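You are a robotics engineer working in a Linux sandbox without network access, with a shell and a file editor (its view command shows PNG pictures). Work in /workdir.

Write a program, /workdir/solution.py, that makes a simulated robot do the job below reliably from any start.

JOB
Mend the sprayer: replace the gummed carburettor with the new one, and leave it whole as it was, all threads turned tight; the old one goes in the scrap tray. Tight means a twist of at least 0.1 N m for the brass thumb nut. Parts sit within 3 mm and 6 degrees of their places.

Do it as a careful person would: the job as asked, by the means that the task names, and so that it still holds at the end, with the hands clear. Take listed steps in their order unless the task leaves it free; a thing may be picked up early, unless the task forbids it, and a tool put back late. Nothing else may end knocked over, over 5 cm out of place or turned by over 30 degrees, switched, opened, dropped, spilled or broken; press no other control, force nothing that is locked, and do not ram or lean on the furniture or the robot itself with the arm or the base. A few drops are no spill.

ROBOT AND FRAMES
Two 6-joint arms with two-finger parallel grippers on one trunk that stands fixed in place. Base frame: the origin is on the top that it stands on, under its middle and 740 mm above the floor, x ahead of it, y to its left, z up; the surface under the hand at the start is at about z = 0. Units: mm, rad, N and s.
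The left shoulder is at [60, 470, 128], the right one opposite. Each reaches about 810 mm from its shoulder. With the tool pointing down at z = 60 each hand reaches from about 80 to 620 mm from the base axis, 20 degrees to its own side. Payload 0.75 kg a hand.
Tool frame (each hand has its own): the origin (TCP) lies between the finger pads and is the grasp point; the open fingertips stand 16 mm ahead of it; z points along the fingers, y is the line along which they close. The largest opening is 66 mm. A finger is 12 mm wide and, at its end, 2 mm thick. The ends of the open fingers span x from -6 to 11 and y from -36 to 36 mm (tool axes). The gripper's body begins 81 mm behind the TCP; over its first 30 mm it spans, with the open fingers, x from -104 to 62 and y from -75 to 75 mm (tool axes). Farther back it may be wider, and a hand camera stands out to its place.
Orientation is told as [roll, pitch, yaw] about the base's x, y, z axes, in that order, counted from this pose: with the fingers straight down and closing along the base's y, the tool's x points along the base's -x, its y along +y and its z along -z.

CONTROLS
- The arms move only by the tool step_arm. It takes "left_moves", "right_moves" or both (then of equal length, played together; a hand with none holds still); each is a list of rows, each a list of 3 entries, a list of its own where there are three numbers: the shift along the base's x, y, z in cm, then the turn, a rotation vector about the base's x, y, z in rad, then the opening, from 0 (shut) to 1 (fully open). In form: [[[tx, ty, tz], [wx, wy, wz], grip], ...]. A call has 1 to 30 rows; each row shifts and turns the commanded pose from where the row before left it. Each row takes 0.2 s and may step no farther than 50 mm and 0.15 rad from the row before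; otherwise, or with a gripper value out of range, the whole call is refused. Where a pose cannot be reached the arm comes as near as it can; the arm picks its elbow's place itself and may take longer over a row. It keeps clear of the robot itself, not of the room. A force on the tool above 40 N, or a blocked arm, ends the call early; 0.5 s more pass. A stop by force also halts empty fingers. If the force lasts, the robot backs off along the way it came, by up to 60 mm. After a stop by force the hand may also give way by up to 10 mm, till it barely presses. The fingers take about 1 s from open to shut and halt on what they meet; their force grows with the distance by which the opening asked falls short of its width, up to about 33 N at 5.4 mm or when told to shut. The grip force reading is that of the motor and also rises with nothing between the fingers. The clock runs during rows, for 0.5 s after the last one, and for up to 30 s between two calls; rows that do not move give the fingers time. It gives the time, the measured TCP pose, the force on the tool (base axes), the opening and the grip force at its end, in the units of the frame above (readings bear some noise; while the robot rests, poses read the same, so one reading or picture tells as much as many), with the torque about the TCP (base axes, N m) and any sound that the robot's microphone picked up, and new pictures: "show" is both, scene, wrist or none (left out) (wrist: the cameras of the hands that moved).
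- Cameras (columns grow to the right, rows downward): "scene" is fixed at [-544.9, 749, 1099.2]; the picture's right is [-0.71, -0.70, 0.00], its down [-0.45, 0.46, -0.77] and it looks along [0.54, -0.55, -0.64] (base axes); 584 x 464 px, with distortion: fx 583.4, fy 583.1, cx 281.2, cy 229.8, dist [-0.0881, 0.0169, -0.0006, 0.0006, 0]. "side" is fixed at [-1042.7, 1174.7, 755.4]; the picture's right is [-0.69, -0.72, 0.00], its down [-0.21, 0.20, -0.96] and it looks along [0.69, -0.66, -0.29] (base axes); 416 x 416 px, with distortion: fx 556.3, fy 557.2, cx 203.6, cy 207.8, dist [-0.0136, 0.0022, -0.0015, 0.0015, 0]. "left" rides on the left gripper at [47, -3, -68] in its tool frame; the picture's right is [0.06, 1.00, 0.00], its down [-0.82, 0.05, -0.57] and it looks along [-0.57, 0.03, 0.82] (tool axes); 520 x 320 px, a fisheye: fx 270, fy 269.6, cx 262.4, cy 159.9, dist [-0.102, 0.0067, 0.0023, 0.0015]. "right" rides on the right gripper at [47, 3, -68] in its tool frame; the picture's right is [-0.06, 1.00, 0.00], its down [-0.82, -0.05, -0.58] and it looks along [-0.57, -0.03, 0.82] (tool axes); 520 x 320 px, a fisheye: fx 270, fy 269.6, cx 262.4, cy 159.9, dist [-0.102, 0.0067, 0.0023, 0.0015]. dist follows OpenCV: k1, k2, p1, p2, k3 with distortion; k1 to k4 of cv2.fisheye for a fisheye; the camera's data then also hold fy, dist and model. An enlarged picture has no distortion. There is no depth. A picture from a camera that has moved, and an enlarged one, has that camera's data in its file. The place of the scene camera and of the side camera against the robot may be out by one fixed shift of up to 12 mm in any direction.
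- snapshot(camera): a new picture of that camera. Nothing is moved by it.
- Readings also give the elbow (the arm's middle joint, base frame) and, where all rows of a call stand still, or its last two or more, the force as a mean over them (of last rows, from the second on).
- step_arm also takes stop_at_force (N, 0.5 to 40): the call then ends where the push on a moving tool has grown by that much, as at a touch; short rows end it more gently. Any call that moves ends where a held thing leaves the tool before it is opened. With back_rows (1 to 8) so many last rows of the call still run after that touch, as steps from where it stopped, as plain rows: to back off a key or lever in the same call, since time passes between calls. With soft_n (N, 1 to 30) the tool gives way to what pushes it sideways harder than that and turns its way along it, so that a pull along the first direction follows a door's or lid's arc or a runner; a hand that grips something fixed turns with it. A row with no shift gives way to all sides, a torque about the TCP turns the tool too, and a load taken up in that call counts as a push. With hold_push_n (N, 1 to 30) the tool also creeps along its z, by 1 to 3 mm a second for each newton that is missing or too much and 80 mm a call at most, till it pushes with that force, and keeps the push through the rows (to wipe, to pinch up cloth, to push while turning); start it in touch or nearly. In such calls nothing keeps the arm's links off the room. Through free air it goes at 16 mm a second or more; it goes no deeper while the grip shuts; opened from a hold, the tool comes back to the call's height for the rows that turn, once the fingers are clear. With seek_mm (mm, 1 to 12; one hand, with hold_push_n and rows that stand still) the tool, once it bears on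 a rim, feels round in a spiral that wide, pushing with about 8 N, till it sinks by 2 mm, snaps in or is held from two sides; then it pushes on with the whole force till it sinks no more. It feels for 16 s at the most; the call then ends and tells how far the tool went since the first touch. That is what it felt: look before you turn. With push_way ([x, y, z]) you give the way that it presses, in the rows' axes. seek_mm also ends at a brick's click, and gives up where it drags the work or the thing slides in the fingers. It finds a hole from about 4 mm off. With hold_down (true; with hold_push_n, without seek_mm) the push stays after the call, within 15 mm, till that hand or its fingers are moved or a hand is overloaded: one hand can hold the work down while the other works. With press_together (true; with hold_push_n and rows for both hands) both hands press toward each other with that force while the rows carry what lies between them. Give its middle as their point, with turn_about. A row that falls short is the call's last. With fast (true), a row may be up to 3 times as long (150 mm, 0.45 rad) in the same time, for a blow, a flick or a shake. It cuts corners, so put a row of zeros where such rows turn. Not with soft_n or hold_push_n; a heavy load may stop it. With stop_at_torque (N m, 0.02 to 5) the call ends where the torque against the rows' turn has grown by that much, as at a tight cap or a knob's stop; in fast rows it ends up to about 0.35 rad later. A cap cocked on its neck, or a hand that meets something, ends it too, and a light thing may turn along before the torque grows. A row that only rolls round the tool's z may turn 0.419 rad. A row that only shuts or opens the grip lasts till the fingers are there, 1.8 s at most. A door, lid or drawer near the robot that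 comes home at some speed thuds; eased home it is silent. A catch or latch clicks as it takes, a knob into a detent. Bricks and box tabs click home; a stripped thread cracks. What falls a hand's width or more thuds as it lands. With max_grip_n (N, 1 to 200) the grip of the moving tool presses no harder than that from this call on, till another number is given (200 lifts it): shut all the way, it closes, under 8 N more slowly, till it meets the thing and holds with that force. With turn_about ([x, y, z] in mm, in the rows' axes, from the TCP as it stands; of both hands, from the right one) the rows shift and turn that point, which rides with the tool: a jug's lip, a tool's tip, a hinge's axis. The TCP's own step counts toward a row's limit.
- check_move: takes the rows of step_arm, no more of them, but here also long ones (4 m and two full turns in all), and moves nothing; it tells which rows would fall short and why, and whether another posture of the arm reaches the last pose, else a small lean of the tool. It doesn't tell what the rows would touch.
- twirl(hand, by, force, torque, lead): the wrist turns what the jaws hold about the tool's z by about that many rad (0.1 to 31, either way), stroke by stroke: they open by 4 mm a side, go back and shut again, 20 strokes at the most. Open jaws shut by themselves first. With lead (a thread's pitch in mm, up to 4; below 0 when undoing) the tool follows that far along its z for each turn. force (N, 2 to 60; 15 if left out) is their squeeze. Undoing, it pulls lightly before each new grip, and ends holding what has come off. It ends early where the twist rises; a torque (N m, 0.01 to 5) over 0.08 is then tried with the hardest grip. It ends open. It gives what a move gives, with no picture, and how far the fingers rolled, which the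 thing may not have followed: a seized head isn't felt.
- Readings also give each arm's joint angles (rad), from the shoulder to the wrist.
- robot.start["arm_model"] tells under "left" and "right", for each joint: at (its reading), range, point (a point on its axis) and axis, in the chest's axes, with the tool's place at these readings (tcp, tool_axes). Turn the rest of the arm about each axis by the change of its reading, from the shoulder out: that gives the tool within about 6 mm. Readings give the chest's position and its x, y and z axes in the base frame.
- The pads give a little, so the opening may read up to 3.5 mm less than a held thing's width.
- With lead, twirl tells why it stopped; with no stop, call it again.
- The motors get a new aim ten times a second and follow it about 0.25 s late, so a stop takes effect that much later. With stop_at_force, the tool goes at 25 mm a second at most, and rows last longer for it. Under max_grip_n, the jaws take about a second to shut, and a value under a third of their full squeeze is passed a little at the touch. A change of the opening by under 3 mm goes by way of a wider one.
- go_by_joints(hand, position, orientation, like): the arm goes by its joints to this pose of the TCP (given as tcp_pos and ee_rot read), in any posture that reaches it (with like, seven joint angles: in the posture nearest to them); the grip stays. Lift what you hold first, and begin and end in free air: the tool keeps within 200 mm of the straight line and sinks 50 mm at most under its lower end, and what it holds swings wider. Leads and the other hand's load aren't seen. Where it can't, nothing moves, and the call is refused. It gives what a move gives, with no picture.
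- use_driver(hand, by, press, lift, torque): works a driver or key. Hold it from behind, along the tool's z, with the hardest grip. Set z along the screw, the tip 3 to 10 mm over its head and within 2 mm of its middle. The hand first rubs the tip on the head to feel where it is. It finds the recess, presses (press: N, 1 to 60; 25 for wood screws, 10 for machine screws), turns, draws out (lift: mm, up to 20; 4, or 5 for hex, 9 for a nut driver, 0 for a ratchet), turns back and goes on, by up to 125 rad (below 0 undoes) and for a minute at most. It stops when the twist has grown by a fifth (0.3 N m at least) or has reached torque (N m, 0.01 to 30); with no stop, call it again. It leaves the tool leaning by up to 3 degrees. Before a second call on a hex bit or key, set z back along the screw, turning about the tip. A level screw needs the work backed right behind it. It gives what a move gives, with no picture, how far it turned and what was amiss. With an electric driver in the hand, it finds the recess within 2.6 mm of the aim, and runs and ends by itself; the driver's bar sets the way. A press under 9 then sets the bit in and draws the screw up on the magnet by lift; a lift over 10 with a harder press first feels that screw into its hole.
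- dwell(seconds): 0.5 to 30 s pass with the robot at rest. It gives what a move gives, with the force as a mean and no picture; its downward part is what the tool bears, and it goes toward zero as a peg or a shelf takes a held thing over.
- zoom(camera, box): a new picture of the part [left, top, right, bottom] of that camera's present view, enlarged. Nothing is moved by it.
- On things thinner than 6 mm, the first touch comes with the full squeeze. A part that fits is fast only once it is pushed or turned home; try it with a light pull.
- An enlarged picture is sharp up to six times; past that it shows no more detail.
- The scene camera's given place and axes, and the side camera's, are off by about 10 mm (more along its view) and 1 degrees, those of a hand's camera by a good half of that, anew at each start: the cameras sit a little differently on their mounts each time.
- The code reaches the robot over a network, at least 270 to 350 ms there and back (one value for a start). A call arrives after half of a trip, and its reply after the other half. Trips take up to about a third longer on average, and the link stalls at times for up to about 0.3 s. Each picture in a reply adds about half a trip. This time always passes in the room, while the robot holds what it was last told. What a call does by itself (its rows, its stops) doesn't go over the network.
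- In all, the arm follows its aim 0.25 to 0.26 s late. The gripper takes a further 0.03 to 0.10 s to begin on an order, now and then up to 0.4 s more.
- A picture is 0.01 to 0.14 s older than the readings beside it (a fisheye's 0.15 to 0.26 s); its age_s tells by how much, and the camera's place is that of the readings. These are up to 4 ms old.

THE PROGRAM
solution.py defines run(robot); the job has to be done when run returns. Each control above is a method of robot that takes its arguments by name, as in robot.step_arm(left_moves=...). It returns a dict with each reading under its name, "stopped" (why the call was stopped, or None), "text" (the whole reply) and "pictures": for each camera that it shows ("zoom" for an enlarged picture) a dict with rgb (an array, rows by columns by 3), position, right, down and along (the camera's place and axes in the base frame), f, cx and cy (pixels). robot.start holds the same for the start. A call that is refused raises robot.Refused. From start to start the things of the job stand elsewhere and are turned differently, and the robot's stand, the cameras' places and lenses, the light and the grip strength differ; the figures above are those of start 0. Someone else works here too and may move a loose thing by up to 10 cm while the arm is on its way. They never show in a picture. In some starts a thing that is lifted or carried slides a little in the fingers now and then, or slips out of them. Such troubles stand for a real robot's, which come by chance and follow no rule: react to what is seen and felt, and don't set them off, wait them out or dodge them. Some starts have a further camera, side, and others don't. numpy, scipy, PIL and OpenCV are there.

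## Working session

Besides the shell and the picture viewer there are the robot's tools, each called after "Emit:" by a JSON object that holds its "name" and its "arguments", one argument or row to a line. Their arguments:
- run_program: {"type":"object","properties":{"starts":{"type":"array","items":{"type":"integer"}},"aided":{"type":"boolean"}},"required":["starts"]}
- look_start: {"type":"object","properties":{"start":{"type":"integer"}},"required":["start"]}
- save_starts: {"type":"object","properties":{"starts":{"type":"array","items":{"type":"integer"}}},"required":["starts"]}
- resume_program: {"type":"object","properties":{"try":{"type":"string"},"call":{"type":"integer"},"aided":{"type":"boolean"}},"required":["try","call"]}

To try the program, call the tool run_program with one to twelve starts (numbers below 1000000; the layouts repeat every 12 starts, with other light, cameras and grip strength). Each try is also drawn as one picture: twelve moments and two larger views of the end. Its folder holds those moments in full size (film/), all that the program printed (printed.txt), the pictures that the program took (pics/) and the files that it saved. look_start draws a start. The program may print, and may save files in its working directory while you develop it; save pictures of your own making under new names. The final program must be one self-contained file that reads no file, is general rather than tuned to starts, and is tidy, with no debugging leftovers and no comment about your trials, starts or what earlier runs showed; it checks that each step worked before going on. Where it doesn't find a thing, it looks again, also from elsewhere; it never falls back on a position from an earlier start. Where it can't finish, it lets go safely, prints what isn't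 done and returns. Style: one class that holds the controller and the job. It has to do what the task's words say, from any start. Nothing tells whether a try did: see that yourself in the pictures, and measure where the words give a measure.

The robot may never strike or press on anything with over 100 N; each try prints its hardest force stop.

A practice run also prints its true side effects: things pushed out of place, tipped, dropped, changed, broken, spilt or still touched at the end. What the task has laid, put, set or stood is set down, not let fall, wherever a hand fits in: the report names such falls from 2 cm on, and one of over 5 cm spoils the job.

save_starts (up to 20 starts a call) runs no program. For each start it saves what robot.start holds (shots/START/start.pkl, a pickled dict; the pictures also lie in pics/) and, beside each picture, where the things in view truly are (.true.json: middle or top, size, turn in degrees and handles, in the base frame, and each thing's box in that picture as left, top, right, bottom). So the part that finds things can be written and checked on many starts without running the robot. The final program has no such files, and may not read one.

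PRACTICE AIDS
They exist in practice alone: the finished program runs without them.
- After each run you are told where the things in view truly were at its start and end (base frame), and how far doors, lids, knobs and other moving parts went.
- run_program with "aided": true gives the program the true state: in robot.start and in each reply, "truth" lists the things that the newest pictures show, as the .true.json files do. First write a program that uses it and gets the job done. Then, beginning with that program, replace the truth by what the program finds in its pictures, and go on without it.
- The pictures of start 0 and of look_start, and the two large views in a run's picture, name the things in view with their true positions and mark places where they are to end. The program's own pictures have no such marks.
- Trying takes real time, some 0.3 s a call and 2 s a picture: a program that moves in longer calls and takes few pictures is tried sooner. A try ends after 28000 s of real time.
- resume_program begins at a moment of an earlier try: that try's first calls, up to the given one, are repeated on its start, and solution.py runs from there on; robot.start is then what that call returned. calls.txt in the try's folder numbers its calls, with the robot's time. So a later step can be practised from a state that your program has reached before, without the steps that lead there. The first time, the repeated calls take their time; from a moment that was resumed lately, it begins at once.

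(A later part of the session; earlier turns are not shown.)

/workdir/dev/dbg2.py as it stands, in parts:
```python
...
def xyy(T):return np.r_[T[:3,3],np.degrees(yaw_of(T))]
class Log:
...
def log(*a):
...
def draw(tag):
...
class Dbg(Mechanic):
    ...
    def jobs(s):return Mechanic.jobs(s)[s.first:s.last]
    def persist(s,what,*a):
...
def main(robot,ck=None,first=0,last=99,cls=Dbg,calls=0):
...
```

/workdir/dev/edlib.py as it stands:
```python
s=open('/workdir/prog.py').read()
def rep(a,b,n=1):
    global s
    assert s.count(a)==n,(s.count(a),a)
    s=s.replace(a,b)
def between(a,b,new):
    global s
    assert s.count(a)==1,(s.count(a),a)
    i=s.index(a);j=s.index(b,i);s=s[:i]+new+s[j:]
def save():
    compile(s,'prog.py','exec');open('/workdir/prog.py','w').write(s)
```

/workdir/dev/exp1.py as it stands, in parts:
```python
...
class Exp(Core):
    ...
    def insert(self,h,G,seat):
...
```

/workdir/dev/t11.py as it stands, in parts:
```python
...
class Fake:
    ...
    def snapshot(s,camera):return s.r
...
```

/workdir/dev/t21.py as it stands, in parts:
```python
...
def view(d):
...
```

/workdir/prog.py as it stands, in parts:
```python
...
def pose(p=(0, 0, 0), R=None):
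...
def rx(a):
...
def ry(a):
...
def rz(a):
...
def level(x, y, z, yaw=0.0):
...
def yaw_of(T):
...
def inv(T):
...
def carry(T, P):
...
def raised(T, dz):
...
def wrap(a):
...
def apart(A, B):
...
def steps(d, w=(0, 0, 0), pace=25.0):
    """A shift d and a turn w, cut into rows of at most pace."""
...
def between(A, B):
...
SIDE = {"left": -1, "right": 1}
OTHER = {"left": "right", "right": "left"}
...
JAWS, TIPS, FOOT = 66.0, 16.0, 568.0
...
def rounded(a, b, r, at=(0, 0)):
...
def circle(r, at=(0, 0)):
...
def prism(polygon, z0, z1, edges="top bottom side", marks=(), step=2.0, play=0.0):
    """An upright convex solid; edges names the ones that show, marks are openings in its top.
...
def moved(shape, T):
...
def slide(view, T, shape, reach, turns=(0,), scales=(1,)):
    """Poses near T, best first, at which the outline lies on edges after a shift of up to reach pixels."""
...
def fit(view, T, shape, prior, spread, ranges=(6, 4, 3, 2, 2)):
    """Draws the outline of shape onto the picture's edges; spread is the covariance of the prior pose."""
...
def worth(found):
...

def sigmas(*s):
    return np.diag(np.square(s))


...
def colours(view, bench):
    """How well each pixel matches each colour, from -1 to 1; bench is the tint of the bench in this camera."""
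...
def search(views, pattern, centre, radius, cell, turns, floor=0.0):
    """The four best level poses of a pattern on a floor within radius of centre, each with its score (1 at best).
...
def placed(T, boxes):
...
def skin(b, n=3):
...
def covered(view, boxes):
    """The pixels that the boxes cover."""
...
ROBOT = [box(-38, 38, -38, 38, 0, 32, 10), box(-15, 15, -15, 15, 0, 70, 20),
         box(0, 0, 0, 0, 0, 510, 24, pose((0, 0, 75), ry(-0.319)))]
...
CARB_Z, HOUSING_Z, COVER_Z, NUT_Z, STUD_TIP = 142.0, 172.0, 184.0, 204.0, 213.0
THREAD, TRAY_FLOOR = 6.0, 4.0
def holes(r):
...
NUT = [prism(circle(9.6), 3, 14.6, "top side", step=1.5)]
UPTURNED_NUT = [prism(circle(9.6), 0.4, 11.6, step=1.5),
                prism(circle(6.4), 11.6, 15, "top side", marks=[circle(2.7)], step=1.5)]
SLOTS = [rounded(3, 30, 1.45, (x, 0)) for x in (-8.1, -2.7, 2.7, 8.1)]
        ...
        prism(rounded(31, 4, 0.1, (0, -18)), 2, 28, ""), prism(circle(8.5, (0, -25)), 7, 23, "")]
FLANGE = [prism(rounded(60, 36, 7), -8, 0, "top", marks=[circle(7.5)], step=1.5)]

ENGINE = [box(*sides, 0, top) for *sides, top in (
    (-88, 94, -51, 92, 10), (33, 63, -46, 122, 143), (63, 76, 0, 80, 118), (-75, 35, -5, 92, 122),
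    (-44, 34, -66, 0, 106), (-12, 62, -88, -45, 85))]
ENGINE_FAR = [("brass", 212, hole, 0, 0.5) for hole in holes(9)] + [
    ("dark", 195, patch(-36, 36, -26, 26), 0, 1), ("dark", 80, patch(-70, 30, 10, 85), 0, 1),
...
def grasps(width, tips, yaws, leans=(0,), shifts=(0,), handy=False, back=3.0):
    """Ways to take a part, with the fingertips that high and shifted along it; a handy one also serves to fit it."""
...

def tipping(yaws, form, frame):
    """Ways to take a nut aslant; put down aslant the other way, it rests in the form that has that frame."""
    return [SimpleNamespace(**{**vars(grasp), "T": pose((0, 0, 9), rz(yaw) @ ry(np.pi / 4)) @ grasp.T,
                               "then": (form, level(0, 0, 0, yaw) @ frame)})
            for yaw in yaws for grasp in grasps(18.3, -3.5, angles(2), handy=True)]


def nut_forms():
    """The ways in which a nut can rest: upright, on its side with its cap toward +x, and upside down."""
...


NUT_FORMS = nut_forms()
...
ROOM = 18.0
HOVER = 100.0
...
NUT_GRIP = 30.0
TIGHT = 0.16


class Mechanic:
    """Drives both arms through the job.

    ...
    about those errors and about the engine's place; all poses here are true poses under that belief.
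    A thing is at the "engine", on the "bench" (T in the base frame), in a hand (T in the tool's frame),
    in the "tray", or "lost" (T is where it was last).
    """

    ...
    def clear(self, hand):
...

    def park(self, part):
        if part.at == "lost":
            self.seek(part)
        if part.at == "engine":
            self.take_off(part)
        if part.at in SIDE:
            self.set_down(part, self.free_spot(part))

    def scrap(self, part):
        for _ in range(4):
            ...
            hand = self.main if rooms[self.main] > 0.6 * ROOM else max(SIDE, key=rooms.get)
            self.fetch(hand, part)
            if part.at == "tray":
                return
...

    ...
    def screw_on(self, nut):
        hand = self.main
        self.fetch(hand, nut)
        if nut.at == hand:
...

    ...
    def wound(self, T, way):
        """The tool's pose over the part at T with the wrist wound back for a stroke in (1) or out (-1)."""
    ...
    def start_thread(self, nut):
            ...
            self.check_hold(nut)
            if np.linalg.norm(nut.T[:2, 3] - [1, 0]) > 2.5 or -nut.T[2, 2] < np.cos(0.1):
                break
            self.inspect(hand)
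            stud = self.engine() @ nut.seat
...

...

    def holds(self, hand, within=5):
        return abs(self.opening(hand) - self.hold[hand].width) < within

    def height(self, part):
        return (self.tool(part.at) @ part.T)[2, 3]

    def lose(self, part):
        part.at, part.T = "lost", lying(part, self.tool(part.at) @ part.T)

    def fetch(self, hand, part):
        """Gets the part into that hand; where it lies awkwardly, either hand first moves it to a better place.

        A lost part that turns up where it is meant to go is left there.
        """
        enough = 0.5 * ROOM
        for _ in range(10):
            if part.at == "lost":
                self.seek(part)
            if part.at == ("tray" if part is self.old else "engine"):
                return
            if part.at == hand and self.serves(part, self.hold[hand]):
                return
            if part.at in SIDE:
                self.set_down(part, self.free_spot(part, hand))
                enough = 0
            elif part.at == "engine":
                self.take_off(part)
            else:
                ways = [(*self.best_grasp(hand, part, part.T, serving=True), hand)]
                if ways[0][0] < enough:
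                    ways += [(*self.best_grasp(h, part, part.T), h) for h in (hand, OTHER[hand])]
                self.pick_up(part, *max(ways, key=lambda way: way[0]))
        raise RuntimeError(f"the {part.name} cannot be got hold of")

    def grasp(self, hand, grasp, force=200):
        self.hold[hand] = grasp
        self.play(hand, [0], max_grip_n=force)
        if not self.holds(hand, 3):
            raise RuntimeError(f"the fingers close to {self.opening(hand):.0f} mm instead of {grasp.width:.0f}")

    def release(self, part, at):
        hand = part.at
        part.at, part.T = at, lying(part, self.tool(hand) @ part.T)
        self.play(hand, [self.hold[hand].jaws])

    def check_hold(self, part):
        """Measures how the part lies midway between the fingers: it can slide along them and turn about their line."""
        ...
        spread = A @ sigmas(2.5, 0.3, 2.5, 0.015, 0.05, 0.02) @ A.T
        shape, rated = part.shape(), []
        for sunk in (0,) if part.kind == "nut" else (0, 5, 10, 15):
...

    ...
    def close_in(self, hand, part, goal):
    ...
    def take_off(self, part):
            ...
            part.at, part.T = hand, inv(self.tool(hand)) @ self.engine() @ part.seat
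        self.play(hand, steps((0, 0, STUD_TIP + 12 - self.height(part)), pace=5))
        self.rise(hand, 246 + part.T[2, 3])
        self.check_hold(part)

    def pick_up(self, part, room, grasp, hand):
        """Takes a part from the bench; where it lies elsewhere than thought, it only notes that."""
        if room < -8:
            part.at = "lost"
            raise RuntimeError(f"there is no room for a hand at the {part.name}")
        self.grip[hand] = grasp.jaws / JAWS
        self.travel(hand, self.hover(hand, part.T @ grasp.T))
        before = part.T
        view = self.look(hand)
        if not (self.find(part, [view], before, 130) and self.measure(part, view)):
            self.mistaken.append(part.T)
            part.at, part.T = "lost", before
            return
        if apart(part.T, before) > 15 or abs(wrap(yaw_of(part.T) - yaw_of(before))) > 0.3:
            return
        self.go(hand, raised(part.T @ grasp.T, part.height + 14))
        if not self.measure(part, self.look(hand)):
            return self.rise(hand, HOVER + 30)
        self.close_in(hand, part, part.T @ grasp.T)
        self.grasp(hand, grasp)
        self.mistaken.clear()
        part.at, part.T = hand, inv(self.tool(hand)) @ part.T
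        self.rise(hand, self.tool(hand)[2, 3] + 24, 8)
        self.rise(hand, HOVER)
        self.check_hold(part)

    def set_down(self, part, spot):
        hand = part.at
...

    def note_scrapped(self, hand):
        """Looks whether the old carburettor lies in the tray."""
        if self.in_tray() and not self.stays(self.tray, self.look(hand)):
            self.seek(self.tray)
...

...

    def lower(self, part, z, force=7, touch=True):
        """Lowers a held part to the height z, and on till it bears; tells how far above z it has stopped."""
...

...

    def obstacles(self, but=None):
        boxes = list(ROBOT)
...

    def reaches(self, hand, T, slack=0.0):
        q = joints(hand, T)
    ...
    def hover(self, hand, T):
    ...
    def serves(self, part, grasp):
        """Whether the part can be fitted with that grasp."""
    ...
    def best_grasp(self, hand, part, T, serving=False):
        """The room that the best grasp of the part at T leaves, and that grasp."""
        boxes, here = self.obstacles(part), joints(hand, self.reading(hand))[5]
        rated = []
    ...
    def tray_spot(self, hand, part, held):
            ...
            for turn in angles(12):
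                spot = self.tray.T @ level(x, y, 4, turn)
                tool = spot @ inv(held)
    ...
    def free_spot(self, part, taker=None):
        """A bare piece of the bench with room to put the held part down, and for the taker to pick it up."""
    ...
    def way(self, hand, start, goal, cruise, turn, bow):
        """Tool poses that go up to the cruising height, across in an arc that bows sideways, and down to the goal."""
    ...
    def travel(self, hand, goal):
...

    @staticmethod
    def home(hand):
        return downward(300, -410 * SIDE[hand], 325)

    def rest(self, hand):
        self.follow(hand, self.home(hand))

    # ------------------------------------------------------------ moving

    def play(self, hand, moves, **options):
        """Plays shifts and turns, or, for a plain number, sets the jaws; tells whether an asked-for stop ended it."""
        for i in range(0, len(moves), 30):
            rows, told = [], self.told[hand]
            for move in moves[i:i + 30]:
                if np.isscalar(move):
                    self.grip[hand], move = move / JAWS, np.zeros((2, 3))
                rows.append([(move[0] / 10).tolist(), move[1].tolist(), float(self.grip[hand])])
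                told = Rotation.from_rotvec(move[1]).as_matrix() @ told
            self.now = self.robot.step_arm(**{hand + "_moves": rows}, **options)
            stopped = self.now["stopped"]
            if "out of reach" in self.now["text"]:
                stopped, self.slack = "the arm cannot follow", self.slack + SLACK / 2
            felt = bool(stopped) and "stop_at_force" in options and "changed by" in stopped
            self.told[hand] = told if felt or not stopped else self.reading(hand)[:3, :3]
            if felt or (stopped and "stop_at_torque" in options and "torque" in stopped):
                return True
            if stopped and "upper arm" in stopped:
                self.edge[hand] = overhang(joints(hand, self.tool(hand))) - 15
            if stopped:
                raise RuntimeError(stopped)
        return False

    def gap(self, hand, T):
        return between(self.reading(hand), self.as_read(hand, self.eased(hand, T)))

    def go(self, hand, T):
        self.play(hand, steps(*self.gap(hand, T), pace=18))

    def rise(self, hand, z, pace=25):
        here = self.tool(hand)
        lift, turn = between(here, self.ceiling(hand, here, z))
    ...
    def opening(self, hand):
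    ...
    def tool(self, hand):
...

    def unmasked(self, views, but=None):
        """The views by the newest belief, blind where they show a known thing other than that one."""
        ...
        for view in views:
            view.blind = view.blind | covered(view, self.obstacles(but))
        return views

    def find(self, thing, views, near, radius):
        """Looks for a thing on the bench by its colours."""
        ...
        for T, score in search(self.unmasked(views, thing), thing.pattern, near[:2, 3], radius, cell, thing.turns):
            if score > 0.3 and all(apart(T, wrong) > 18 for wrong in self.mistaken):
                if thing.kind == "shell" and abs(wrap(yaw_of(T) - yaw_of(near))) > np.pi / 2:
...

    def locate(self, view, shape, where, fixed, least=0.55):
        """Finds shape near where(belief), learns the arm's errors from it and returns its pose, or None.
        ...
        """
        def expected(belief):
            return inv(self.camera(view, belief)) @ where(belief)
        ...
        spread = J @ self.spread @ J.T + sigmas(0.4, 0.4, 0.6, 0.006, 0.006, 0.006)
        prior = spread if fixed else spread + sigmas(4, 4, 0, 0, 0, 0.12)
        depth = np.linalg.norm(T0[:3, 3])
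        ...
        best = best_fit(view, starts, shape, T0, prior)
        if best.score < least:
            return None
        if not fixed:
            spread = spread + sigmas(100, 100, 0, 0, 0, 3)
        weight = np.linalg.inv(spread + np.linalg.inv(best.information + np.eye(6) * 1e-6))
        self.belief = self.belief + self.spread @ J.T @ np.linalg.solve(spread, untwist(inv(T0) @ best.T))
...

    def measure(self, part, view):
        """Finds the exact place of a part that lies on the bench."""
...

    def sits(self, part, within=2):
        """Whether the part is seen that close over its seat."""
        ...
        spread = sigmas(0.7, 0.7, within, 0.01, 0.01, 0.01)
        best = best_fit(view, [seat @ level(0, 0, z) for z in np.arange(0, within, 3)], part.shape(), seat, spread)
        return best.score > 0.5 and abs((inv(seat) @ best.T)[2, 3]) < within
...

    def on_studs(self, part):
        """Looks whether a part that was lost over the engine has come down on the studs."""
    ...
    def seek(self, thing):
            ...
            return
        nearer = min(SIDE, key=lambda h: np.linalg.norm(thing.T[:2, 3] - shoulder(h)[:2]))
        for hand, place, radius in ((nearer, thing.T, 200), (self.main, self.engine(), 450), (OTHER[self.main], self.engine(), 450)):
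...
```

```bash
cd /workdir; cat dev/dbg2.py; cat dev/wrapper.py; cat sm.sh; cat dev/t21.py; cat dev/drop1.py; nproc; free -g; df -h /workdir | tail -1
```

```text
import pickle,os,sys,time,numpy as np,cv2
sys.path.insert(0,'/workdir');sys.path.insert(0,'/workdir/dev')
import prog
from prog import *
from devlog import Logged
np.set_printoptions(precision=1,suppress=True,linewidth=220)
def ang(T):return np.degrees(Rotation.from_matrix(T[:3,:3]@DOWN).as_euler('xyz'))
def xyy(T):return np.r_[T[:3,3],np.degrees(yaw_of(T))]
class Log:
    f=None;n=0;dir='fits';fits=[];dump=None;job=''
def log(*a):
    print(*a,file=Log.f or sys.stdout,flush=True)
_fit=prog.fit
def fit_(view,T,shape,prior,spread,*a):
    r=_fit(view,T,shape,prior,spread,*a);r.spread=spread;Log.fits.append((view,shape,prior,r));return r
prog.fit=fit_
_search=prog.search
def search_(views,pattern,centre,radius,cell,turns):
    t=time.time();r=_search(views,pattern,centre,radius,cell,turns);T,s=r[0];log('    search',len(views),pattern[0][0],'%.2f'%s,xyy(T),'%.1fs'%(time.time()-t),'next %.2f'%r[1][1]);return r
prog.search=search_
def draw(tag):
    if not Log.fits:return
    view,shape,prior,b=max(Log.fits,key=lambda f:f[3].score-.004*f[3].doubt);Log.fits=[]
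    x=untwist(inv(prior)@b.T)
    log('    fit',Log.n,tag,'%.2f'%b.score,'doubt %.1f'%b.doubt,x[:3],np.degrees(x[3:]))
    if Log.dir:
        im=cv2.resize(view.rgb,None,fx=2,fy=2,interpolation=cv2.INTER_CUBIC)
        P,_=outline(view,b.T,shape)
        for p in (project(view,carry(b.T,P))+.5)*2-.5:cv2.circle(im,(int(round(p[0])),int(round(p[1]))),1,(0,255,0),-1)
        os.makedirs(Log.dir,exist_ok=True);cv2.imwrite('%s/%03d_%s.jpg'%(Log.dir,Log.n,tag.replace(' ','_')),im[...,::-1])
    if Log.dump:
        pickle.dump(dict(n=Log.n,tag=tag,job=Log.job,rgb=view.rgb,f=view.f,c=view.c,dist=view.dist,blind=np.packbits(view.blind),T=b.T,prior=prior,spread=b.spread,shape=shape,score=b.score,doubt=b.doubt),Log.dump);Log.dump.flush()
    Log.n+=1
class Dbg(Mechanic):
    first=0;last=99
    def play(s,h,moves,**o):
        f=sys._getframe(1).f_code.co_name
        if f in('go','rise'):f=sys._getframe(2).f_code.co_name+'.'+f
        try:return Mechanic.play(s,h,moves,**o)
        finally:
            r=s.now;T=s.tool(h)
            log('%3d t=%.0f %s %s n=%d'%(s.robot.calls,r['t'],h[0],f,len(moves)),T[:3,3],ang(T),'F',np.array(r[h+'_force']),'Mz',r[h+'_ft_torque'][2],'o',r[h+'_opening'],'g',r[h+'_grip_force'],(r['stopped'] or '')[11:75],*[l for l in r['text'].split('\n') if not l.startswith(('left','right','chest','t:','stopped'))])
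    def jobs(s):return Mechanic.jobs(s)[s.first:s.last]
    def persist(s,what,*a):
        names=[j[0] for j in Mechanic.jobs(s)]
        if what in names and hasattr(s.robot,'_r'):
            pickle.dump({k:v for k,v in vars(s).items() if k not in('robot','first','last') and (k!='overview' or names.index(what)==1) and k!='glimpses'},open('ck%d.pkl'%names.index(what),'wb'))
        Log.job=what;log('==',what,'calls',s.robot.calls,'t=%.0f'%s.now['t'],'real %.0f'%(time.time()-s.t0))
        return Mechanic.persist(s,what,*a)
    def recover(s):
        log('RECOVER',[(p.name,p.at) for p in s.things]);Mechanic.recover(s)
        if 'truth' in s.robot.start:
            t=s.robot.snapshot(camera='scene')['truth'];t=t['things'] if isinstance(t,dict) else t
            log('  TRUTH','; '.join('%s %s tilt %s'%(e['name'].split()[-1],e.get('centre',e.get('top')),e.get('tilt')) for e in t))
for name in('locate','check_hold','sits','find_mount'):
    def wrapm(name):
        def f(s,*a,**k):
            Log.fits=[];tag=name if name!='locate' else sys._getframe(1).f_code.co_name
            try:return getattr(Mechanic,name)(s,*a,**k)
            finally:
                draw(tag)
                if name=='check_hold':log('      held',a[0].T[:3,3],ang(a[0].T))
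        return f
    setattr(Dbg,name,wrapm(name))
def main(robot,ck=None,first=0,last=99,cls=Dbg,calls=0):
    Log.f=open('trace.txt','w');Log.n=0;Log.dump=open('fits.pkl','wb')
    m=cls(Logged(robot));m.first,m.last=first,last;m.robot.calls=calls
    if ck:
        m.overview=pickle.load(open(os.path.dirname(ck)+'/ck1.pkl','rb'))['overview']
        vars(m).update(pickle.load(open(ck,'rb')))
        if 't' in robot.start:m.now=robot.start
    m.t0=time.time()
    m.work();log('END real %.0f'%(time.time()-m.t0))
    return m
import sys
sys.path.insert(0,'/workdir/dev')
import dbg2
def run(robot):dbg2.main(robot)
#!/bin/bash
# sm.sh rundir : short summary
grep -n "^==\|RECOVER\|check_hold\|held\|inspect\|measure\|sits" $1/trace.txt | awk '{$1=$1};1' | sed 's/^\([0-9]*\): /\1:/' | awk '/held/{printf " | %s",substr($0,index($0,"held"));next}{printf "\n%s",substr($0,1,110)}' | head -${2:-120}; echo
import sys,glob,pickle;sys.path.insert(0,'/workdir');sys.path.insert(0,'/workdir/dev')
from prog import *
NS=SimpleNamespace
def view(d):
    v=make_view(dict(right=[1,0,0],down=[0,1,0],along=[0,0,1],rgb=d['rgb'],f=d['f'][0],fy=d['f'][1],cx=d['c'][0],cy=d['c'][1],dist=d['dist'],model='fisheye',position=[0,0,0]))
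    v.pose=d['pose'];v.blind=d['blind'];return v
def sheet(ims,cols=4,size=400,name='/tmp/m.png'):
    out=[]
    for t,im in ims:
        k=size/max(im.shape[:2]);im=cv2.resize(im,None,fx=k,fy=k,interpolation=cv2.INTER_CUBIC);c=np.zeros((size,size,3),np.uint8);c[:im.shape[0],:im.shape[1]]=im[:size,:size]
        cv2.putText(c,t,(3,14),0,.5,(0,255,255),1);out.append(c)
    out+=[out[0]*0]*(-len(out)%cols)
    cv2.imwrite(name,np.vstack([np.hstack(out[i:i+cols]) for i in range(0,len(out),cols)]))
def recs():
    for f in sorted(glob.glob('/workdir/runs/033*/shots.pkl')):
        for r in pickle.load(open(f,'rb')):r['run']=f.split('start')[1][:3];yield r
if __name__=='__main__':
    ims=[]
    for r in recs():
        for d in r['close'][1:]:
            v=view(d);e=r['truth'][0];u,w=project(v,carry(inv(v.pose),e['centre'])).astype(int)
            im=cv2.copyMakeBorder(v.rgb,60,60,60,60,0)[w:w+120,u:u+120,::-1]
            if im.size:ims.append(('%s z%d t%d'%(r['run'],e['centre'][2],e['tilt']),im))
    sheet(ims,5,280)
# lets each nut go over the cover, then takes close pictures of it where it truly lies
from drop0 import *
class D1(Dbg):
    def truth(s):
        out=[]
        for c in ('scene','left','right'):
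            out+=[e for e in s.robot.snapshot(camera=c)['truth'] if 'nut' in e['name'] and e not in out]
        return out
    def work(s):
        rng=np.random.default_rng(zlib.crc32(str(s.now['left_tcp_pos']).encode()))
        s.persist('find the sprayer',s.survey);h=s.main;seen=[];shots=[]
        for i,p in enumerate(s.nuts):
            try:
                s.take_off(p);a=rng.uniform(0,6.3);r=rng.uniform(0,22)
                s.play(h,steps((r*np.cos(a),r*np.sin(a),rng.uniform(0,20))))
                T=s.tool(h)@p.T;s.play(h,[34]);s.recover();p.at='gone'
                views=s.look_around(h,s.lookout(h,s.engine()))
                keep=lambda v:{k:v for k,v in vars(v).items() if k in('rgb','f','c','dist','pose','joints','hand','blind')}
                nuts=[e for e in s.truth() if all(np.linalg.norm(np.array(e['centre'])-c)>3 for c in seen) and (i or np.linalg.norm(np.array(e['centre'][:2])-(s.engine()@s.nuts[1].seat)[:2,3])>10)]
                print('DROP',carry(inv(s.engine()),T[:3,3]).round().tolist(),[(e['centre'],e['tilt']) for e in nuts])
                rec=dict(i=i,engine=s.engine(),around=[keep(v) for v in views],truth=nuts,close=[]);shots.append(rec)
                for e in nuts[:1]:
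                    c=np.array(e['centre']);seen.append(c)
                    g=min(SIDE,key=lambda g:np.linalg.norm(c[:2]-shoulder(g)[:2]));out=c[:2]-shoulder(g)[:2]
                    for dz,turn in((100,0),(45,0),(45,1.2)):
                        try:
                            s.travel(g,s.eased(g,downward(*c[:2],min(c[2]+dz,262),np.arctan2(out[1],out[0])+turn)))
                            rec['close'].append(keep(s.look(g)))
                        except RuntimeError as x:print(str(x)[:30]);s.recover()
                    s.rise(g,140)
                pickle.dump(shots,open('shots.pkl','wb'))
            except RuntimeError as e:
                print('END',i,e);s.recover();break
2
               total        used        free      shared  buff/cache   available
Mem:               3           0           3           0           0           3
Swap:              0           0           0
/dev/vda        252G  6.7G   75G   9% /
```

```bash
cd /workdir; ls runs | grep -c .; for f in $(grep -l RECOVER runs/02[7-9]*/trace.txt runs/032*/trace.txt); do echo $f; grep -B2 -A1 RECOVER $f | grep -v "^RECOVER\|^--" | cut -c1-230; done | head -70
```

```text
121
runs/027_start243/trace.txt
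179 t=420 l pick_up.rise n=3 [269.2 172.1 100.2] [  0.6  24.2 -27.7] F [ 0.3 -0.6 -6. ] Mz 0.06 o 49.1 g 0.1 
      held [-1.4  0.7 26.9] [-22.8   0.1  89.9]
180 t=422 l recover n=1 [269.4 172.1 101.9] [  0.7  24.2 -27.7] F [ 0.1 -0.5 -7. ] Mz 0.04 o 63.6 g 0.1 
runs/027_start244/trace.txt
    search 1 other 0.53 [ 426.7 -208.6    0.    30. ] 0.3s
    fit 39 measure 0.84 doubt 0.4 [ 1.  -1.4  0.4] [-0.   0.1  0.8]
233 t=520 l recover n=1 [301.3 408.5 327. ] [ 0.1 -0.2 -1.9] F [ 0.6 -0.1 -0.3] Mz -0.05 o 66.1 g 0.2 
246 t=536 r look_around n=3 [ 416.5 -215.   325.4] [  -1.    -1.5 -113.4] F [-14.1  -9.3 -11.8] Mz 0.0 o 66.3 g 0.0 
    search 6 other 0.82 [ 425.1 -205.5    0.    30. ] 1.7s
248 t=539 l recover n=1 [301.3 408.5 327. ] [ 0.1 -0.2 -1.9] F [ 0.8  0.3 -0.8] Mz -0.01 o 66.1 g 0.0 
260 t=551 r look_around n=3 [ 412.3 -214.6  314.6] [  -0.8   -1.5 -175.5] F [-11.9  -7.9  -9.5] Mz -0.05 o 66.3 g 0.0 
    search 6 other 0.82 [ 425.1 -205.5    0.    30. ] 1.7s
262 t=553 l recover n=1 [301.3 408.5 327. ] [ 0.1 -0.2 -1.9] F [0.9 0.4 0.3] Mz 0.01 o 66.1 g 0.0 
274 t=565 r look_around n=3 [ 412.6 -215.9  314.8] [   1.6   -0.1 -112.8] F [-13.   -9.5 -11.5] Mz 0.01 o 66.3 g 0.1 
    search 6 other 0.82 [ 425.1 -205.5    0.    30. ] 2.2s
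276 t=567 l recover n=1 [301.3 408.5 327. ] [ 0.1 -0.2 -1.9] F [ 0.   0.7 -0.2] Mz 0.02 o 66.1 g 0.0 
288 t=578 r look_around n=3 [ 413.2 -214.4  315.2] [  -0.9   -1.4 -175.6] F [-13.3  -8.9 -10.7] Mz -0.03 o 66.3 g 0.0 
    search 6 other 0.81 [ 425.1 -205.5    0.    30. ] 1.8s
290 t=580 l recover n=1 [301.3 408.5 327. ] [ 0.1 -0.2 -1.9] F [ 0.   0.9 -0.1] Mz 0.01 o 66.1 g 0.2 
runs/028_start252/trace.txt
173 t=400 r close_in n=2 [ 111.3 -113.8   29.6] [ -0.3  -0.  120.2] F [0.  0.6 5.3] Mz -0.09 o 56.9 g 0.0 
174 t=401 r grasp n=1 [ 111.9 -114.6   28.2] [ -0.2   0.2 120.2] F [-1.  -1.   2.8] Mz -0.01 o 43.5 g 29.6 
175 t=402 l recover n=1 [298.1 407.8 328.9] [-0.7  1.   0.4] F [-1.9  0.5 -0.9] Mz 0.02 o 66.1 g 0.0 
242 t=509 r close_in n=2 [203.9 -90.2  30.1] [  0.1 -17.  162.7] F [ 0.2 -0.1  3.8] Mz 0.13 o 57.0 g 0.1 
243 t=511 r grasp n=1 [203.8 -90.1  29.7] [ -0.1 -17.1 162.9] F [-2.  -3.2  5.3] Mz -0.04 o 39.9 g 28.3 
244 t=512 l recover n=1 [298.8 409.2 328.6] [-0.6  1.1  0.6] F [ 0.  -0.2 -0.6] Mz -0.03 o 66.1 g 0.1 
256 t=534 r close_in n=2 [205.6 -96.3  27.5] [  0.2  16.9 -20.9] F [ 1.  -0.3  3.7] Mz 0.15 o 56.9 g 0.0 
257 t=536 r grasp n=1 [205.2 -96.   27.3] [  0.3  17.1 -21.1] F [2.1 1.6 5.5] Mz 0.07 o 43.1 g 28.2 
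258 t=537 l recover n=1 [298.8 409.  328.6] [-0.6  1.1  0.6] F [ 1.1 -0.2 -1.3] Mz 0.0 o 66.1 g 0.0 
268 t=551 r close_in n=2 [203.7 -99.7  28.6] [ -0.2  17.1 -23. ] F [1.2 0.7 4.3] Mz 0.11 o 57.1 g 0.0 
269 t=553 r grasp n=1 [203.3 -99.5  28.1] [ -0.   17.2 -23. ] F [1.8 1.9 7. ] Mz 0.09 o 43.2 g 28.7 
270 t=554 l recover n=1 [298.9 409.1 328.6] [-0.6  1.1  0.6] F [ 0.4 -0.1  0.7] Mz -0.01 o 66.1 g 0.0 
281 t=571 r close_in n=2 [ 196.6 -100.2   30.5] [  0.2   0.  -25.6] F [0.4 0.3 3.9] Mz -0.06 o 57.2 g 0.0 
282 t=573 r grasp n=1 [ 197.1 -100.1   29.8] [  0.2   0.  -25.8] F [1.6 2.3 6.2] Mz -0.1 o 43.0 g 28.9 
283 t=574 l recover n=1 [298.8 409.1 328.6] [-0.6  1.1  0.6] F [-0.1  0.3 -0.7] Mz 0.0 o 66.1 g 0.0 
294 t=595 r close_in n=2 [189.8 -99.8  29.5] [  0.1   0.1 151.1] F [0.7 0.5 4.1] Mz -0.05 o 57.2 g 0.0 
295 t=597 r grasp n=1 [189.9 -99.9  28.8] [  0.    0.1 151. ] F [1.1 1.7 6.8] Mz -0.06 o 43.0 g 28.7 
296 t=598 l recover n=1 [298.8 409.1 328.6] [-0.6  1.1  0.6] F [-0.8  0.2  0.3] Mz 0.0 o 66.1 g 0.1 
runs/028_start253/trace.txt
186 t=459 r close_in n=2 [  31.4 -117.9   29.9] [ -0.2 -17.2 151. ] F [0.  0.8 5.6] Mz 0.15 o 57.1 g 0.0 
187 t=461 r grasp n=1 [  31.3 -118.5   29.2] [ -0.4 -17.3 151.2] F [1.6 2.2 6.6] Mz 0.13 o 39.9 g 27.1 
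188 t=462 l recover n=1 [301.7 407.7 330.5] [-0.1  2.1  0.4] F [2.8 0.  0.8] Mz -0.01 o 66.0 g 0.0 
214 t=509 r close_in n=2 [  28.3 -123.5   30.6] [  0.2  -0.1 -32.8] F [-0.5  1.7  3.8] Mz -0.06 o 57.7 g 0.1 
215 t=512 r grasp n=1 [  29.1 -123.5   30.4] [  0.3  -0.  -33. ] F [0.5 0.6 6.1] Mz -0.06 o 43.6 g 27.0 
216 t=512 l recover n=1 [300.8 408.6 330.9] [-0.1  2.   0.6] F [0.5 0.5 0.4] Mz 0.0 o 66.0 g 0.1 
275 t=612 r close_in n=2 [ 133.2 -257.4   27.9] [-0.5 17.2 90.4] F [-1.   1.5  4.1] Mz -0.09 o 56.9 g 0.1 
276 t=614 r grasp n=1 [ 133.3 -257.6   27.8] [-0.5 17.2 90.6] F [-0.5  1.7  6.7] Mz 0.05 o 43.3 g 27.3 
277 t=615 l recover n=1 [300.3 409.7 331.1] [-0.   1.9  0.6] F [-0.5 -0.2  0.1] Mz 0.0 o 66.0 g 0.1 
289 t=634 r close_in n=2 [ 130.3 -255.8   28.5] [-0.4 16.8 87.3] F [0.  1.6 4.1] Mz -0.07 o 57.6 g 0.0 
290 t=636 r grasp n=1 [ 130.3 -256.1   28.1] [-0.3 16.9 87.4] F [-0.6 -2.3  7.8] Mz 0.01 o 43.5 g 26.9 
291 t=637 l recover n=1 [300.4 409.7 331.1] [-0.   1.9  0.6] F [-0.2  0.2 -0.3] Mz 0.04 o 66.0 g 0.0 
481 t=1026 l lower n=15 [149.5  83.6 228.1] [-0.8  1.  83.2] F [ 0.4  0.6 -4. ] Mz -0.03 o 18.7 g 27.0 row 13 (left hand): the force on the tool changed by as much as 
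482 t=1026 l start_thread n=14 [149.5  83.6 228.1] [-0.8  1.  83.2] F [ 0.4  0.6 -4. ] Mz -0.03 o 18.7 g 27.0 row 13 (left hand): the force on the tool changed by as much as 
483 t=1028 l recover.rise n=3 [149.2  86.5 279.6] [-0.6  0.5 83.4] F [-1.7 10.2 -7.5] Mz 0.01 o 18.6 g 27.6 
495 t=1048 l lower n=17 [150.   85.3 232.4] [-0.1  0.2 83.6] F [-0.1  3.1 -6.4] Mz 0.02 o 18.5 g 27.0 row 7 (left hand): the force on the tool changed by as much as w
496 t=1048 l start_thread n=14 [150.   85.3 232.4] [-0.1  0.2 83.6] F [-0.1  3.1 -6.4] Mz 0.02 o 18.5 g 27.0 row 7 (left hand): the force on the tool changed by as much as w
497 t=1050 l recover.rise n=2 [148.9  88.7 280.8] [-0.1 -0.  83.6] F [-2.7 11.2 -7.5] Mz 0.04 o 18.5 g 27.4 
505 t=1064 l lower n=15 [150.2  85.2 231.3] [-0.4  1.2 83.6] F [-0.1  4.3 -7.9] Mz -0.07 o 18.5 g 27.1 row 13 (left hand): the force on the tool changed by as much as 
506 t=1064 l start_thread n=14 [150.2  85.2 231.3] [-0.4  1.2 83.6] F [-0.1  4.3 -7.9] Mz -0.07 o 18.5 g 27.1 row 13 (left hand): the force on the tool changed by as much as 
507 t=1065 l recover.rise n=2 [149.3  88.4 279.4] [-0.2  0.7 83.7] F [-1.2 10.3 -7.9] Mz -0.06 o 18.5 g 26.3 
514 t=1077 l lower n=14 [150.   85.3 231.3] [-0.4  1.2 83.3] F [ 0.1 -0.7 -0.7] Mz -0.03 o 18.5 g 26.9 row 12 (left hand): the force on the tool changed by as much as 
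515 t=1077 l start_thread n=14 [150.   85.3 231.3] [-0.4  1.2 83.3] F [ 0.1 -0.7 -0.7] Mz -0.03 o 18.5 g 26.9 row 12 (left hand): the force on the tool changed by as much as 
516 t=1078 l recover.rise n=2 [150.5  84.2 277.7] [-0.4  1.  83. ] F [-2.4  8.4 -6.8] Mz 0.0 o 18.3 g 27.4 
527 t=1104 l release n=1 [103.8 213.   28. ] [ -0.2  -5.8 149.9] F [ 1.1 -5.9 -1.7] Mz 0.07 o 40.3 g 0.1 
528 t=1106 l set_down.rise n=4 [101.9 216.5 113.8] [ -0.6  -6.8 149.3] F [ 0.  -0.2 -5.8] Mz 0.06 o 40.3 g 0.1 
529 t=1108 l recover n=1 [102.8 216.  115.2] [ -0.7  -6.7 149.3] F [ 0.5 -1.1 -6.6] Mz 0.02 o 54.4 g 0.0 
runs/028_start255/trace.txt
176 t=410 l close_in n=2 [252.1 159.   29.5] [  -0.2  -17.2 -117.7] F [ 0.9 -0.6  3.9] Mz -0.17 o 57.0 g 0.1 
177 t=412 l grasp n=1 [251.9 159.6  28.8] [  -0.2  -17.  -117.6] F [0.2 0.3 6. ] Mz -0.13 o 43.1 g 32.9 
```

```bash
cd /workdir; cat > /tmp/e1.py <<'EOF'
exec(open('/workdir/dev/edlib.py').read())
rep('''UPTURNED_NUT = [prism(circle(9.6), 0.4, 11.6, step=1.5),
                prism(circle(6.4), 11.6, 15,''','''UPTURNED_NUT = [prism(circle(9.8), 0, 11.6, step=1.5),
                prism(circle(6.8), 11.6, 15,''')
rep('prism(rounded(60, 36, 7), -8, 0, "top"','prism(rounded(60, 36, 7), CARB_Z - 8, CARB_Z, "top"')
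rep('''    (-44, 34, -66, 0, 106), (-12, 62, -88, -45, 85))]
''','''    (-44, 34, -66, 0, 106), (-12, 62, -88, -45, 85), (-30, 30, -18, 18, CARB_Z),
    (-25, 25, -3, 3, NUT_Z), (-25, -19, -3, 3, STUD_TIP), (19, 25, -3, 3, STUD_TIP))]
''')
between('def tipping(','def nut_forms','''def tipping(yaws, form, frame):
    """Ways to take a nut aslant; put down aslant the other way, it rests in the form that has that frame."""
    grasp = grasps(18.3, -3.5, [0], handy=True)[0]
    return [SimpleNamespace(**{**vars(grasp), "T": pose((0, 0, 9), rz(yaw) @ ry(0.7)) @ grasp.T,
                               "then": (form, level(0, 0, 0, yaw) @ frame)}) for yaw in yaws]


''')
rep('''TIGHT = 0.16
''','''TIGHT = 0.16
# How far, along and about its own axes, a thing may be from where it is expected.
FIXED, LEVEL, ASLANT = np.zeros(6), np.array([4, 4, 0, 0, 0, 0.12]), np.array([4, 4, 3, 0.1, 0.1, 0.12])
''')
rep('''    A thing is at the "engine", on the "bench" (T in the base frame), in a hand (T in the tool's frame),
    in the "tray", or "lost" (T is where it was last).''','''    A thing is at the "engine", "loose" (T in the base frame), in a hand (T in the tool's frame),
    in the "tray", or "lost" (T is where it was last).''')
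s=s.replace('"bench"','"loose"')
between('    def park(self, part):','    def scrap(','''    def park(self, part):
        if part.at == "engine":
            self.take_off(part)
        else:
            self.fetch(self.main, part)
        self.set_down(part, self.free_spot(part))

''')
rep('''            self.fetch(hand, part)
            if part.at == "tray":''','''            self.fetch(hand, part, "tray")
            if part.at == "tray":''')
rep('''        self.fetch(hand, part)
        if part.at == "engine":''','''        self.fetch(hand, part, "engine")
        if part.at == "engine":''')
rep('self.fetch(hand, nut)','self.fetch(hand, nut, "engine")')
rep('''            if np.linalg.norm(nut.T[:2, 3] - [1, 0]) > 2.5 or -nut.T[2, 2] < np.cos(0.1):
                break
''','''            if not self.ready(nut):
                raise RuntimeError("the nut has shifted in the fingers")
''')
between('    def holds(self','    def grasp(self','''    def holds(self, hand, within=5):
        return abs(self.opening(hand) - self.hold[hand].width) < within and self.now[hand + "_grip_force"] > 5

    def ready(self, part):
        """Whether the part is held so that it can be fitted."""
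        straight = np.linalg.norm(part.T[:2, 3] - [1, 0]) < 2.5 and -part.T[2, 2] > np.cos(0.1)
        return self.serves(part, self.hold[part.at]) and (straight or part.kind != "nut")

    def height(self, part):
        return (self.tool(part.at) @ part.T)[2, 3]

    def stack(self):
        """The parts that are on the studs under the nuts, from the lowest up."""
        return [part for part in self.parts if part.at == "engine" and part.kind != "nut"]

    def top(self):
        return max([CARB_Z] + [part.seat[2, 3] + part.height for part in self.stack()])

    def in_tray(self, T):
        return (abs(carry(inv(self.tray.T), T[:3, 3])[:2]) < (60, 50)).all()

    def lying(self, part, T):
        """The part's level pose on what is under T: the engine's top, the tray's floor or the bench."""
        on_top = T[2, 3] > HOVER and (abs(carry(inv(self.engine()), T[:3, 3])[:2]) < (42, 32)).all()
        floor = self.top() if on_top else TRAY_FLOOR * (self.tray.at == "loose" and self.in_tray(T))
        return level(*T[:2, 3], floor, yaw_of(T) if len(part.turns) > 1 else 0)

    def lose(self, part):
        part.at, part.T = "lost", self.lying(part, self.tool(part.at) @ part.T)

    def fetch(self, hand, part, end=None):
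        """Gets the part into that hand, ready to be fitted, unless it turns up at its end.

        Where it lies awkwardly, either hand first moves it to a better place or tips it over.
        """
        enough = 0.5 * ROOM
        for _ in range(16):
            if part.at == "lost":
                self.seek(part)
            if part.at == end or (part.at == hand and self.ready(part)):
                return
            if part.at in SIDE:
                self.set_down(part, self.free_spot(part, hand))
                enough = 0
            elif part.at == "engine":
                self.take_off(part)
            else:
                ways = [(*self.best_grasp(hand, part, part.T, serving=True), hand)]
                if ways[0][0] < enough:
                    ways += [(*self.best_grasp(h, part, part.T), h) for h in (hand, OTHER[hand])]
                self.pick_up(part, *max(ways, key=lambda way: way[0]))
        raise RuntimeError(f"the {part.name} cannot be got hold of")

''')
rep('part.at, part.T = at, lying(part,','part.at, part.T = at, self.lying(part,')
rep('shape, rated = part.shape(), []','shape, rated = part.shape, []')
rep('''        self.play(hand, steps((0, 0, STUD_TIP + 12 - self.height(part)), pace=5))
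        self.rise(hand, 246 + part.T[2, 3])
        self.check_hold(part)

''','''        self.lift(part)

    def lift(self, part):
        """Lifts a part that has just been grasped, slowly till it is clear of the studs or of its neighbours."""
        hand = part.at
        if self.height(part) > HOVER:
            self.play(hand, steps((0, 0, STUD_TIP + 12 - self.height(part)), pace=5))
            self.rise(hand, 246 + part.T[2, 3])
        else:
            self.rise(hand, self.tool(hand)[2, 3] + 24, 8)
            self.rise(hand, HOVER)
        self.check_hold(part)

''')
between('    def pick_up(self','    def set_down(','''    def pick_up(self, part, room, grasp, hand):
        """Takes a loose part; where it lies otherwise than thought, it only notes that."""
        if room < -8:
            part.at = "lost"
            raise RuntimeError(f"there is no room for a hand at the {part.name}")
        self.grip[hand] = grasp.jaws / JAWS
        self.travel(hand, self.hover(hand, part.T @ grasp.T))
        before, shape = part.T, part.shape
        if not self.recognise(part, self.look(hand)):
            self.mistaken.append(part.T)
            part.at, part.T = "lost", before
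            return
        if part.shape is not shape or apart(part.T, before) > 15 or abs(wrap(yaw_of(part.T) - yaw_of(before))) > 0.3:
            return
        self.go(hand, raised(part.T @ grasp.T, part.height + 14))
        if not self.measure(part, self.look(hand)):
            return self.rise(hand, part.T[2, 3] + HOVER + 30)
        self.close_in(hand, part, part.T @ grasp.T)
        self.grasp(hand, grasp)
        self.mistaken.clear()
        part.at, part.T = hand, inv(self.tool(hand)) @ part.T
        if grasp.then:
            vars(part).update(grasp.then[0])
            part.T = part.T @ grasp.then[1]
        self.lift(part)

''')
between('        if self.in_tray() and not','    def lower(','''        if self.in_tray(self.old.T) and not self.stays(self.tray, self.look(hand)):
            self.seek(self.tray)
        if self.in_tray(self.old.T):
            self.old.at = "tray"

''')
between('    def obstacles(self','    def reaches(','''    def obstacles(self, but=None, floor=0.0):
        """Boxes round all that is known to stand higher than the floor."""
        boxes = list(ROBOT) + (placed(self.engine(), ENGINE) if self.main else [])
        for thing in self.things:
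            if self.main and thing.at in ("engine", "loose") and thing is not but:
                boxes += placed(thing.T if thing.at == "loose" else self.engine() @ thing.seat, thing.boxes)
        return [b for b in boxes if skin(b, 2)[:, 2].max() > floor + 1]

''')
rep('boxes, here = self.obstacles(part), joints','boxes, here = self.obstacles(part, T[2, 3]), joints')
rep('self.tray.T @ level(x, y, 4, turn)','self.tray.T @ level(x, y, TRAY_FLOOR, turn)')
rep('def unmasked(self, views, but=None):','def unmasked(self, views, but=None, floor=0.0):')
rep('covered(view, self.obstacles(but))','covered(view, self.obstacles(but, floor))')
between('    def find(self','            if score > 0.3 and','''    def find(self, thing, views, near, radius, floor=0.0):
        """Looks for a loose thing by its colours."""
        cell = 8 if thing is self.leaflet else 4 if thing is self.tray else 2.5
        views = self.unmasked(views, thing, floor)
        for T, score in search(views, thing.pattern, near[:2, 3], radius, cell, thing.turns, floor):
''')
between('    def locate(self','        def expected(','''    def locate(self, view, shape, where, play):
        """Finds shape near where(belief), learns the arm's errors from it and returns its pose, or None.

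        Along and about the axes in which the thing has play, it tells nothing about the arm.
        """
''')
rep('prior = spread if fixed else spread + sigmas(4, 4, 0, 0, 0, 0.12)','prior = spread + sigmas(*play)')
rep('''        if best.score < least:
            return None
        if not fixed:
            spread = spread + sigmas(100, 100, 0, 0, 0, 3)
''','''        if best.score < 0.55:
            return None
        spread = spread + sigmas(*25 * play)
''')
between('    def measure(self','    def sits(','''    @staticmethod
    def perches(part):
        """Whether the part has fallen on the studs and may lie aslant there."""
        return part.kind != "nut" and part.T[2, 3] > HOVER

    def measure(self, part, view):
        """Finds the exact place of a loose part."""
        T = self.locate(view, part.shape, lambda _: part.T, ASLANT if self.perches(part) else LEVEL)
        if T is not None:
            part.T = T if self.perches(part) else self.lying(part, T)
        return T is not None

    def size_up(self, nut, view):
        """Notes which way up a nut rests: the form whose outline fits best."""
        rated = []
        for form in NUT_FORMS:
            for turn in form["turns"]:
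                found = settle(view, level(*self.lying(nut, nut.T)[:3, 3], turn), form["shape"])
                rated.append((worth(found) + 0.04 * (form["shape"] is nut.shape), form, view.pose @ found.T))
        _, form, T = max(rated, key=lambda r: r[0])
        vars(nut).update(form)
        nut.T = self.lying(nut, T)

    def recognise(self, part, view):
        """Whether the loose part shows near its place, which is then noted anew."""
        if not (self.perches(part) or self.find(part, [view], part.T, 130, part.T[2, 3])):
            return False
        if part.kind == "nut":
            self.size_up(part, view)
        return self.measure(part, view)

    def inspect(self, hand, view=None):
        """Checks that the engine's top holds the parts that it should, and notes again where it is."""
        top = self.top()
        seen = self.stack()[-1:] + [nut for nut in self.nuts if nut.at == "engine"]
        shape = [solid for part in seen for solid in moved(part.shape, part.seat)] or FLANGE
        studs = [prism(hole, top, STUD_TIP - 1.2, "top side", step=1.2) for hole in holes(2.5)]
        shape = moved(shape + studs, level(0, 0, -top))
        self.spread[30:, 30:] += sigmas(0.3, 0.3, 0.003)
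        return self.locate(view or self.look(hand), shape, lambda belief: self.engine(top, belief), FIXED) is not None

''')
rep('np.arange(0, within, 3)], part.shape(), seat','np.arange(0, within, 3)], part.shape, seat')
rep('''def sigmas(*s):''','''def settle(view, T, shape, play=(4, 4, 1.5, 0.015, 0.015, 0.2)):
    """The fit of shape from a rough guess T in the base frame."""
    T = inv(view.pose) @ T
    return fit(view, slide(view, T, shape, 14)[0], shape, T, sigmas(*play))


def sigmas(*s):''')
between('    def on_studs(self','        nearer = min(','''    def on_engine(self, part):
        """Looks whether a part that was lost near the engine has come down on it: on its seat, or loose on top."""
        if apart(part.T, self.engine()) > 110:
            return False
        hand, last = self.main, part.T
        self.grip[hand] = 1.0
        self.travel(hand, self.wound(self.engine(270), 0))
        part.at = "engine"
        if self.inspect(hand) and self.sits(part, THREAD + 2 if part.kind == "nut" else 2):
            return True
        part.at = "lost"
        if not self.confirms(lambda: self.on_top(part, self.look(hand))):
            part.at, part.T = "lost", last
        return part.at != "lost"

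    def on_top(self, part, view):
        if part.kind == "nut":
            return self.find(part, [view], self.engine(), 45, self.top()) and self.recognise(part, view)
        heights = np.arange(STUD_TIP - part.hollow, part.seat[2, 3], -6)
        best = max((settle(view, self.engine(z) @ pose(R=rx(tilt)), part.shape, ASLANT)
                    for z in heights for tilt in np.linspace(-0.4, 0.4, 5)), key=worth)
        part.at, part.T = "loose", view.pose @ best.T
        return best.score > 0.7

    def seek(self, thing):
        """Looks for a lost thing: on the engine, round its last place, then all over the bench."""
        if thing.kind == "nut":
            vars(thing).update(NUT_FORMS[0])
        if thing is not self.tray and self.on_engine(thing):
            return
''')
save()
EOF
python3 /tmp/e1.py && sed -i 's/def search_(views,pattern,centre,radius,cell,turns):/def search_(views,pattern,centre,radius,cell,turns,floor=0.):/; s/r=_search(views,pattern,centre,radius,cell,turns);/r=_search(views,pattern,centre,radius,cell,turns,floor);/' dev/dbg2.py && python3 - <<'EOF'
import sys;sys.path.insert(0,'/workdir')
from prog import *
np.set_printoptions(precision=2,suppress=True)
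for name,f in zip(('up','side','down'),NUT_FORMS):
    g=f['grasps'][0]
    if not g.then: continue
    for tag,T in (('pick',g.T),('put',inv(g.then[1])@g.T)):
        print(name,tag,'tcp',T[:3,3],'z',T[:3,2],'cam',carry(T,(47,0,-68)),'corner',carry(T,(-104,0,-81))[2].round(),carry(T,(62,0,-81))[2].round(),'tips',carry(T,[(-1.4,0,16),(9.1,0,16)])[:,2])
    print('frame',g.then[1][:3])
EOF
```

```text
side pick tcp [10.35  0.   16.63] z [-0.64  0.   -0.76] cam [18.21  0.   98.92] corner 12.0 119.0 tips [ 3.49 10.25]
side put tcp [-7.33  0.   19.35] z [ 0.76  0.   -0.64] cam [-89.62   0.    27.21] corner 151.0 24.0 tips [10.11  2.08]
frame [[ 0.   0.   1.  -9. ]
 [ 0.   1.   0.   0. ]
 [-1.   0.   0.   9.3]]
down pick tcp [10.35  0.   16.63] z [-0.64  0.   -0.76] cam [18.21  0.   98.92] corner 12.0 119.0 tips [ 3.49 10.25]
down put tcp [-10.63   0.    19.65] z [ 0.76  0.   -0.64] cam [-92.92   0.    27.51] corner 151.0 24.0 tips [10.41  2.38]
frame [[ 0.   0.   1.  -9.3]
 [ 0.   1.   0.   0. ]
 [-1.   0.   0.   6. ]]
```

```bash
cd /workdir; cat > /tmp/e2.py <<'EOF'
exec(open('/workdir/dev/edlib.py').read())
rep('''    def in_tray(self, T):
        return (abs(carry(inv(self.tray.T), T[:3, 3])[:2]) < (60, 50)).all()
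''','''    def in_tray(self, T, margin=0):
        return (abs(carry(inv(self.tray.T), T[:3, 3])[:2]) + margin < (66, 56)).all()
''')
rep('if self.in_tray(self.old.T)','if self.in_tray(self.old.T, 14)',2)
rep('''        if not (self.perches(part) or self.find(part, [view], part.T, 130, part.T[2, 3])):
''','''        floor = part.T[2, 3]
        if not (self.perches(part) or self.find(part, [view], part.T, 45 if floor > HOVER else 130, floor)):
''')
rep('''            return self.find(part, [view], self.engine(), 45, self.top()) and self.recognise(part, view)
''','''            part.T = self.engine(self.top())
            return self.recognise(part, view)
''')
rep('''        if apart(part.T, self.engine()) > 110:
''','''        if apart(part.T, self.engine()) > 110 or any(other.seat[2, 3] >= part.seat[2, 3] for other in self.stack()):
''')
save()
EOF
python3 /tmp/e2.py
cat > dev/drop2.py <<'EOF'
# lets each nut go once near the cover and lets the program recover; ends when both nuts are parked
import dbg2,zlib
from dbg2 import *
class D2(Dbg):
    spread=24
    def truth(s,tag):
        out=[]
        for c in ('scene','left','right'):
            out+=[(e['centre'],e['tilt']) for e in s.robot.snapshot(camera=c)['truth'] if 'nut' in e['name'] and (e['centre'],e['tilt']) not in out]
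        log(tag,out);print(tag,out)
    def take_off(s,p):
        Dbg.take_off(s,p)
        if not hasattr(s,'rng'):s.rng=np.random.default_rng(zlib.crc32(str(s.now['left_tcp_pos']).encode()))
        if getattr(p,'dropped',0):return
        p.dropped=1;h=p.at;a=s.rng.uniform(0,6.3);r=s.rng.uniform(0,s.spread)
        d=s.engine()[:2,3]-(s.engine()@p.seat)[:2,3]
        s.play(h,steps((r*np.cos(a)+d[0]*.5,r*np.sin(a)+d[1]*.5,s.rng.uniform(-8,8))))
        s.play(h,[34]);s.robot.dwell(seconds=2);s.truth('DROPPED')
        raise RuntimeError('dropped')
    def size_up(s,p,v):
        Log.fits=[];Dbg.size_up(s,p,v);draw('size_up');log('      form',[f['shape'] is p.shape for f in NUT_FORMS].index(True),xyy(p.T))
    def work(s):
        for j in Mechanic.jobs(s)[:3]:
            if not s.persist(*j):print('FAILED');break
        s.truth('END')
EOF
cat > solution.py <<'EOF'
import sys
sys.path.insert(0,'/workdir/dev')
import dbg2,drop2
def run(robot):dbg2.main(robot,cls=drop2.D2)
EOF
python3 -c "import sys;sys.path[:0]=['dev'];import drop2"
```

```text
(no output)
```

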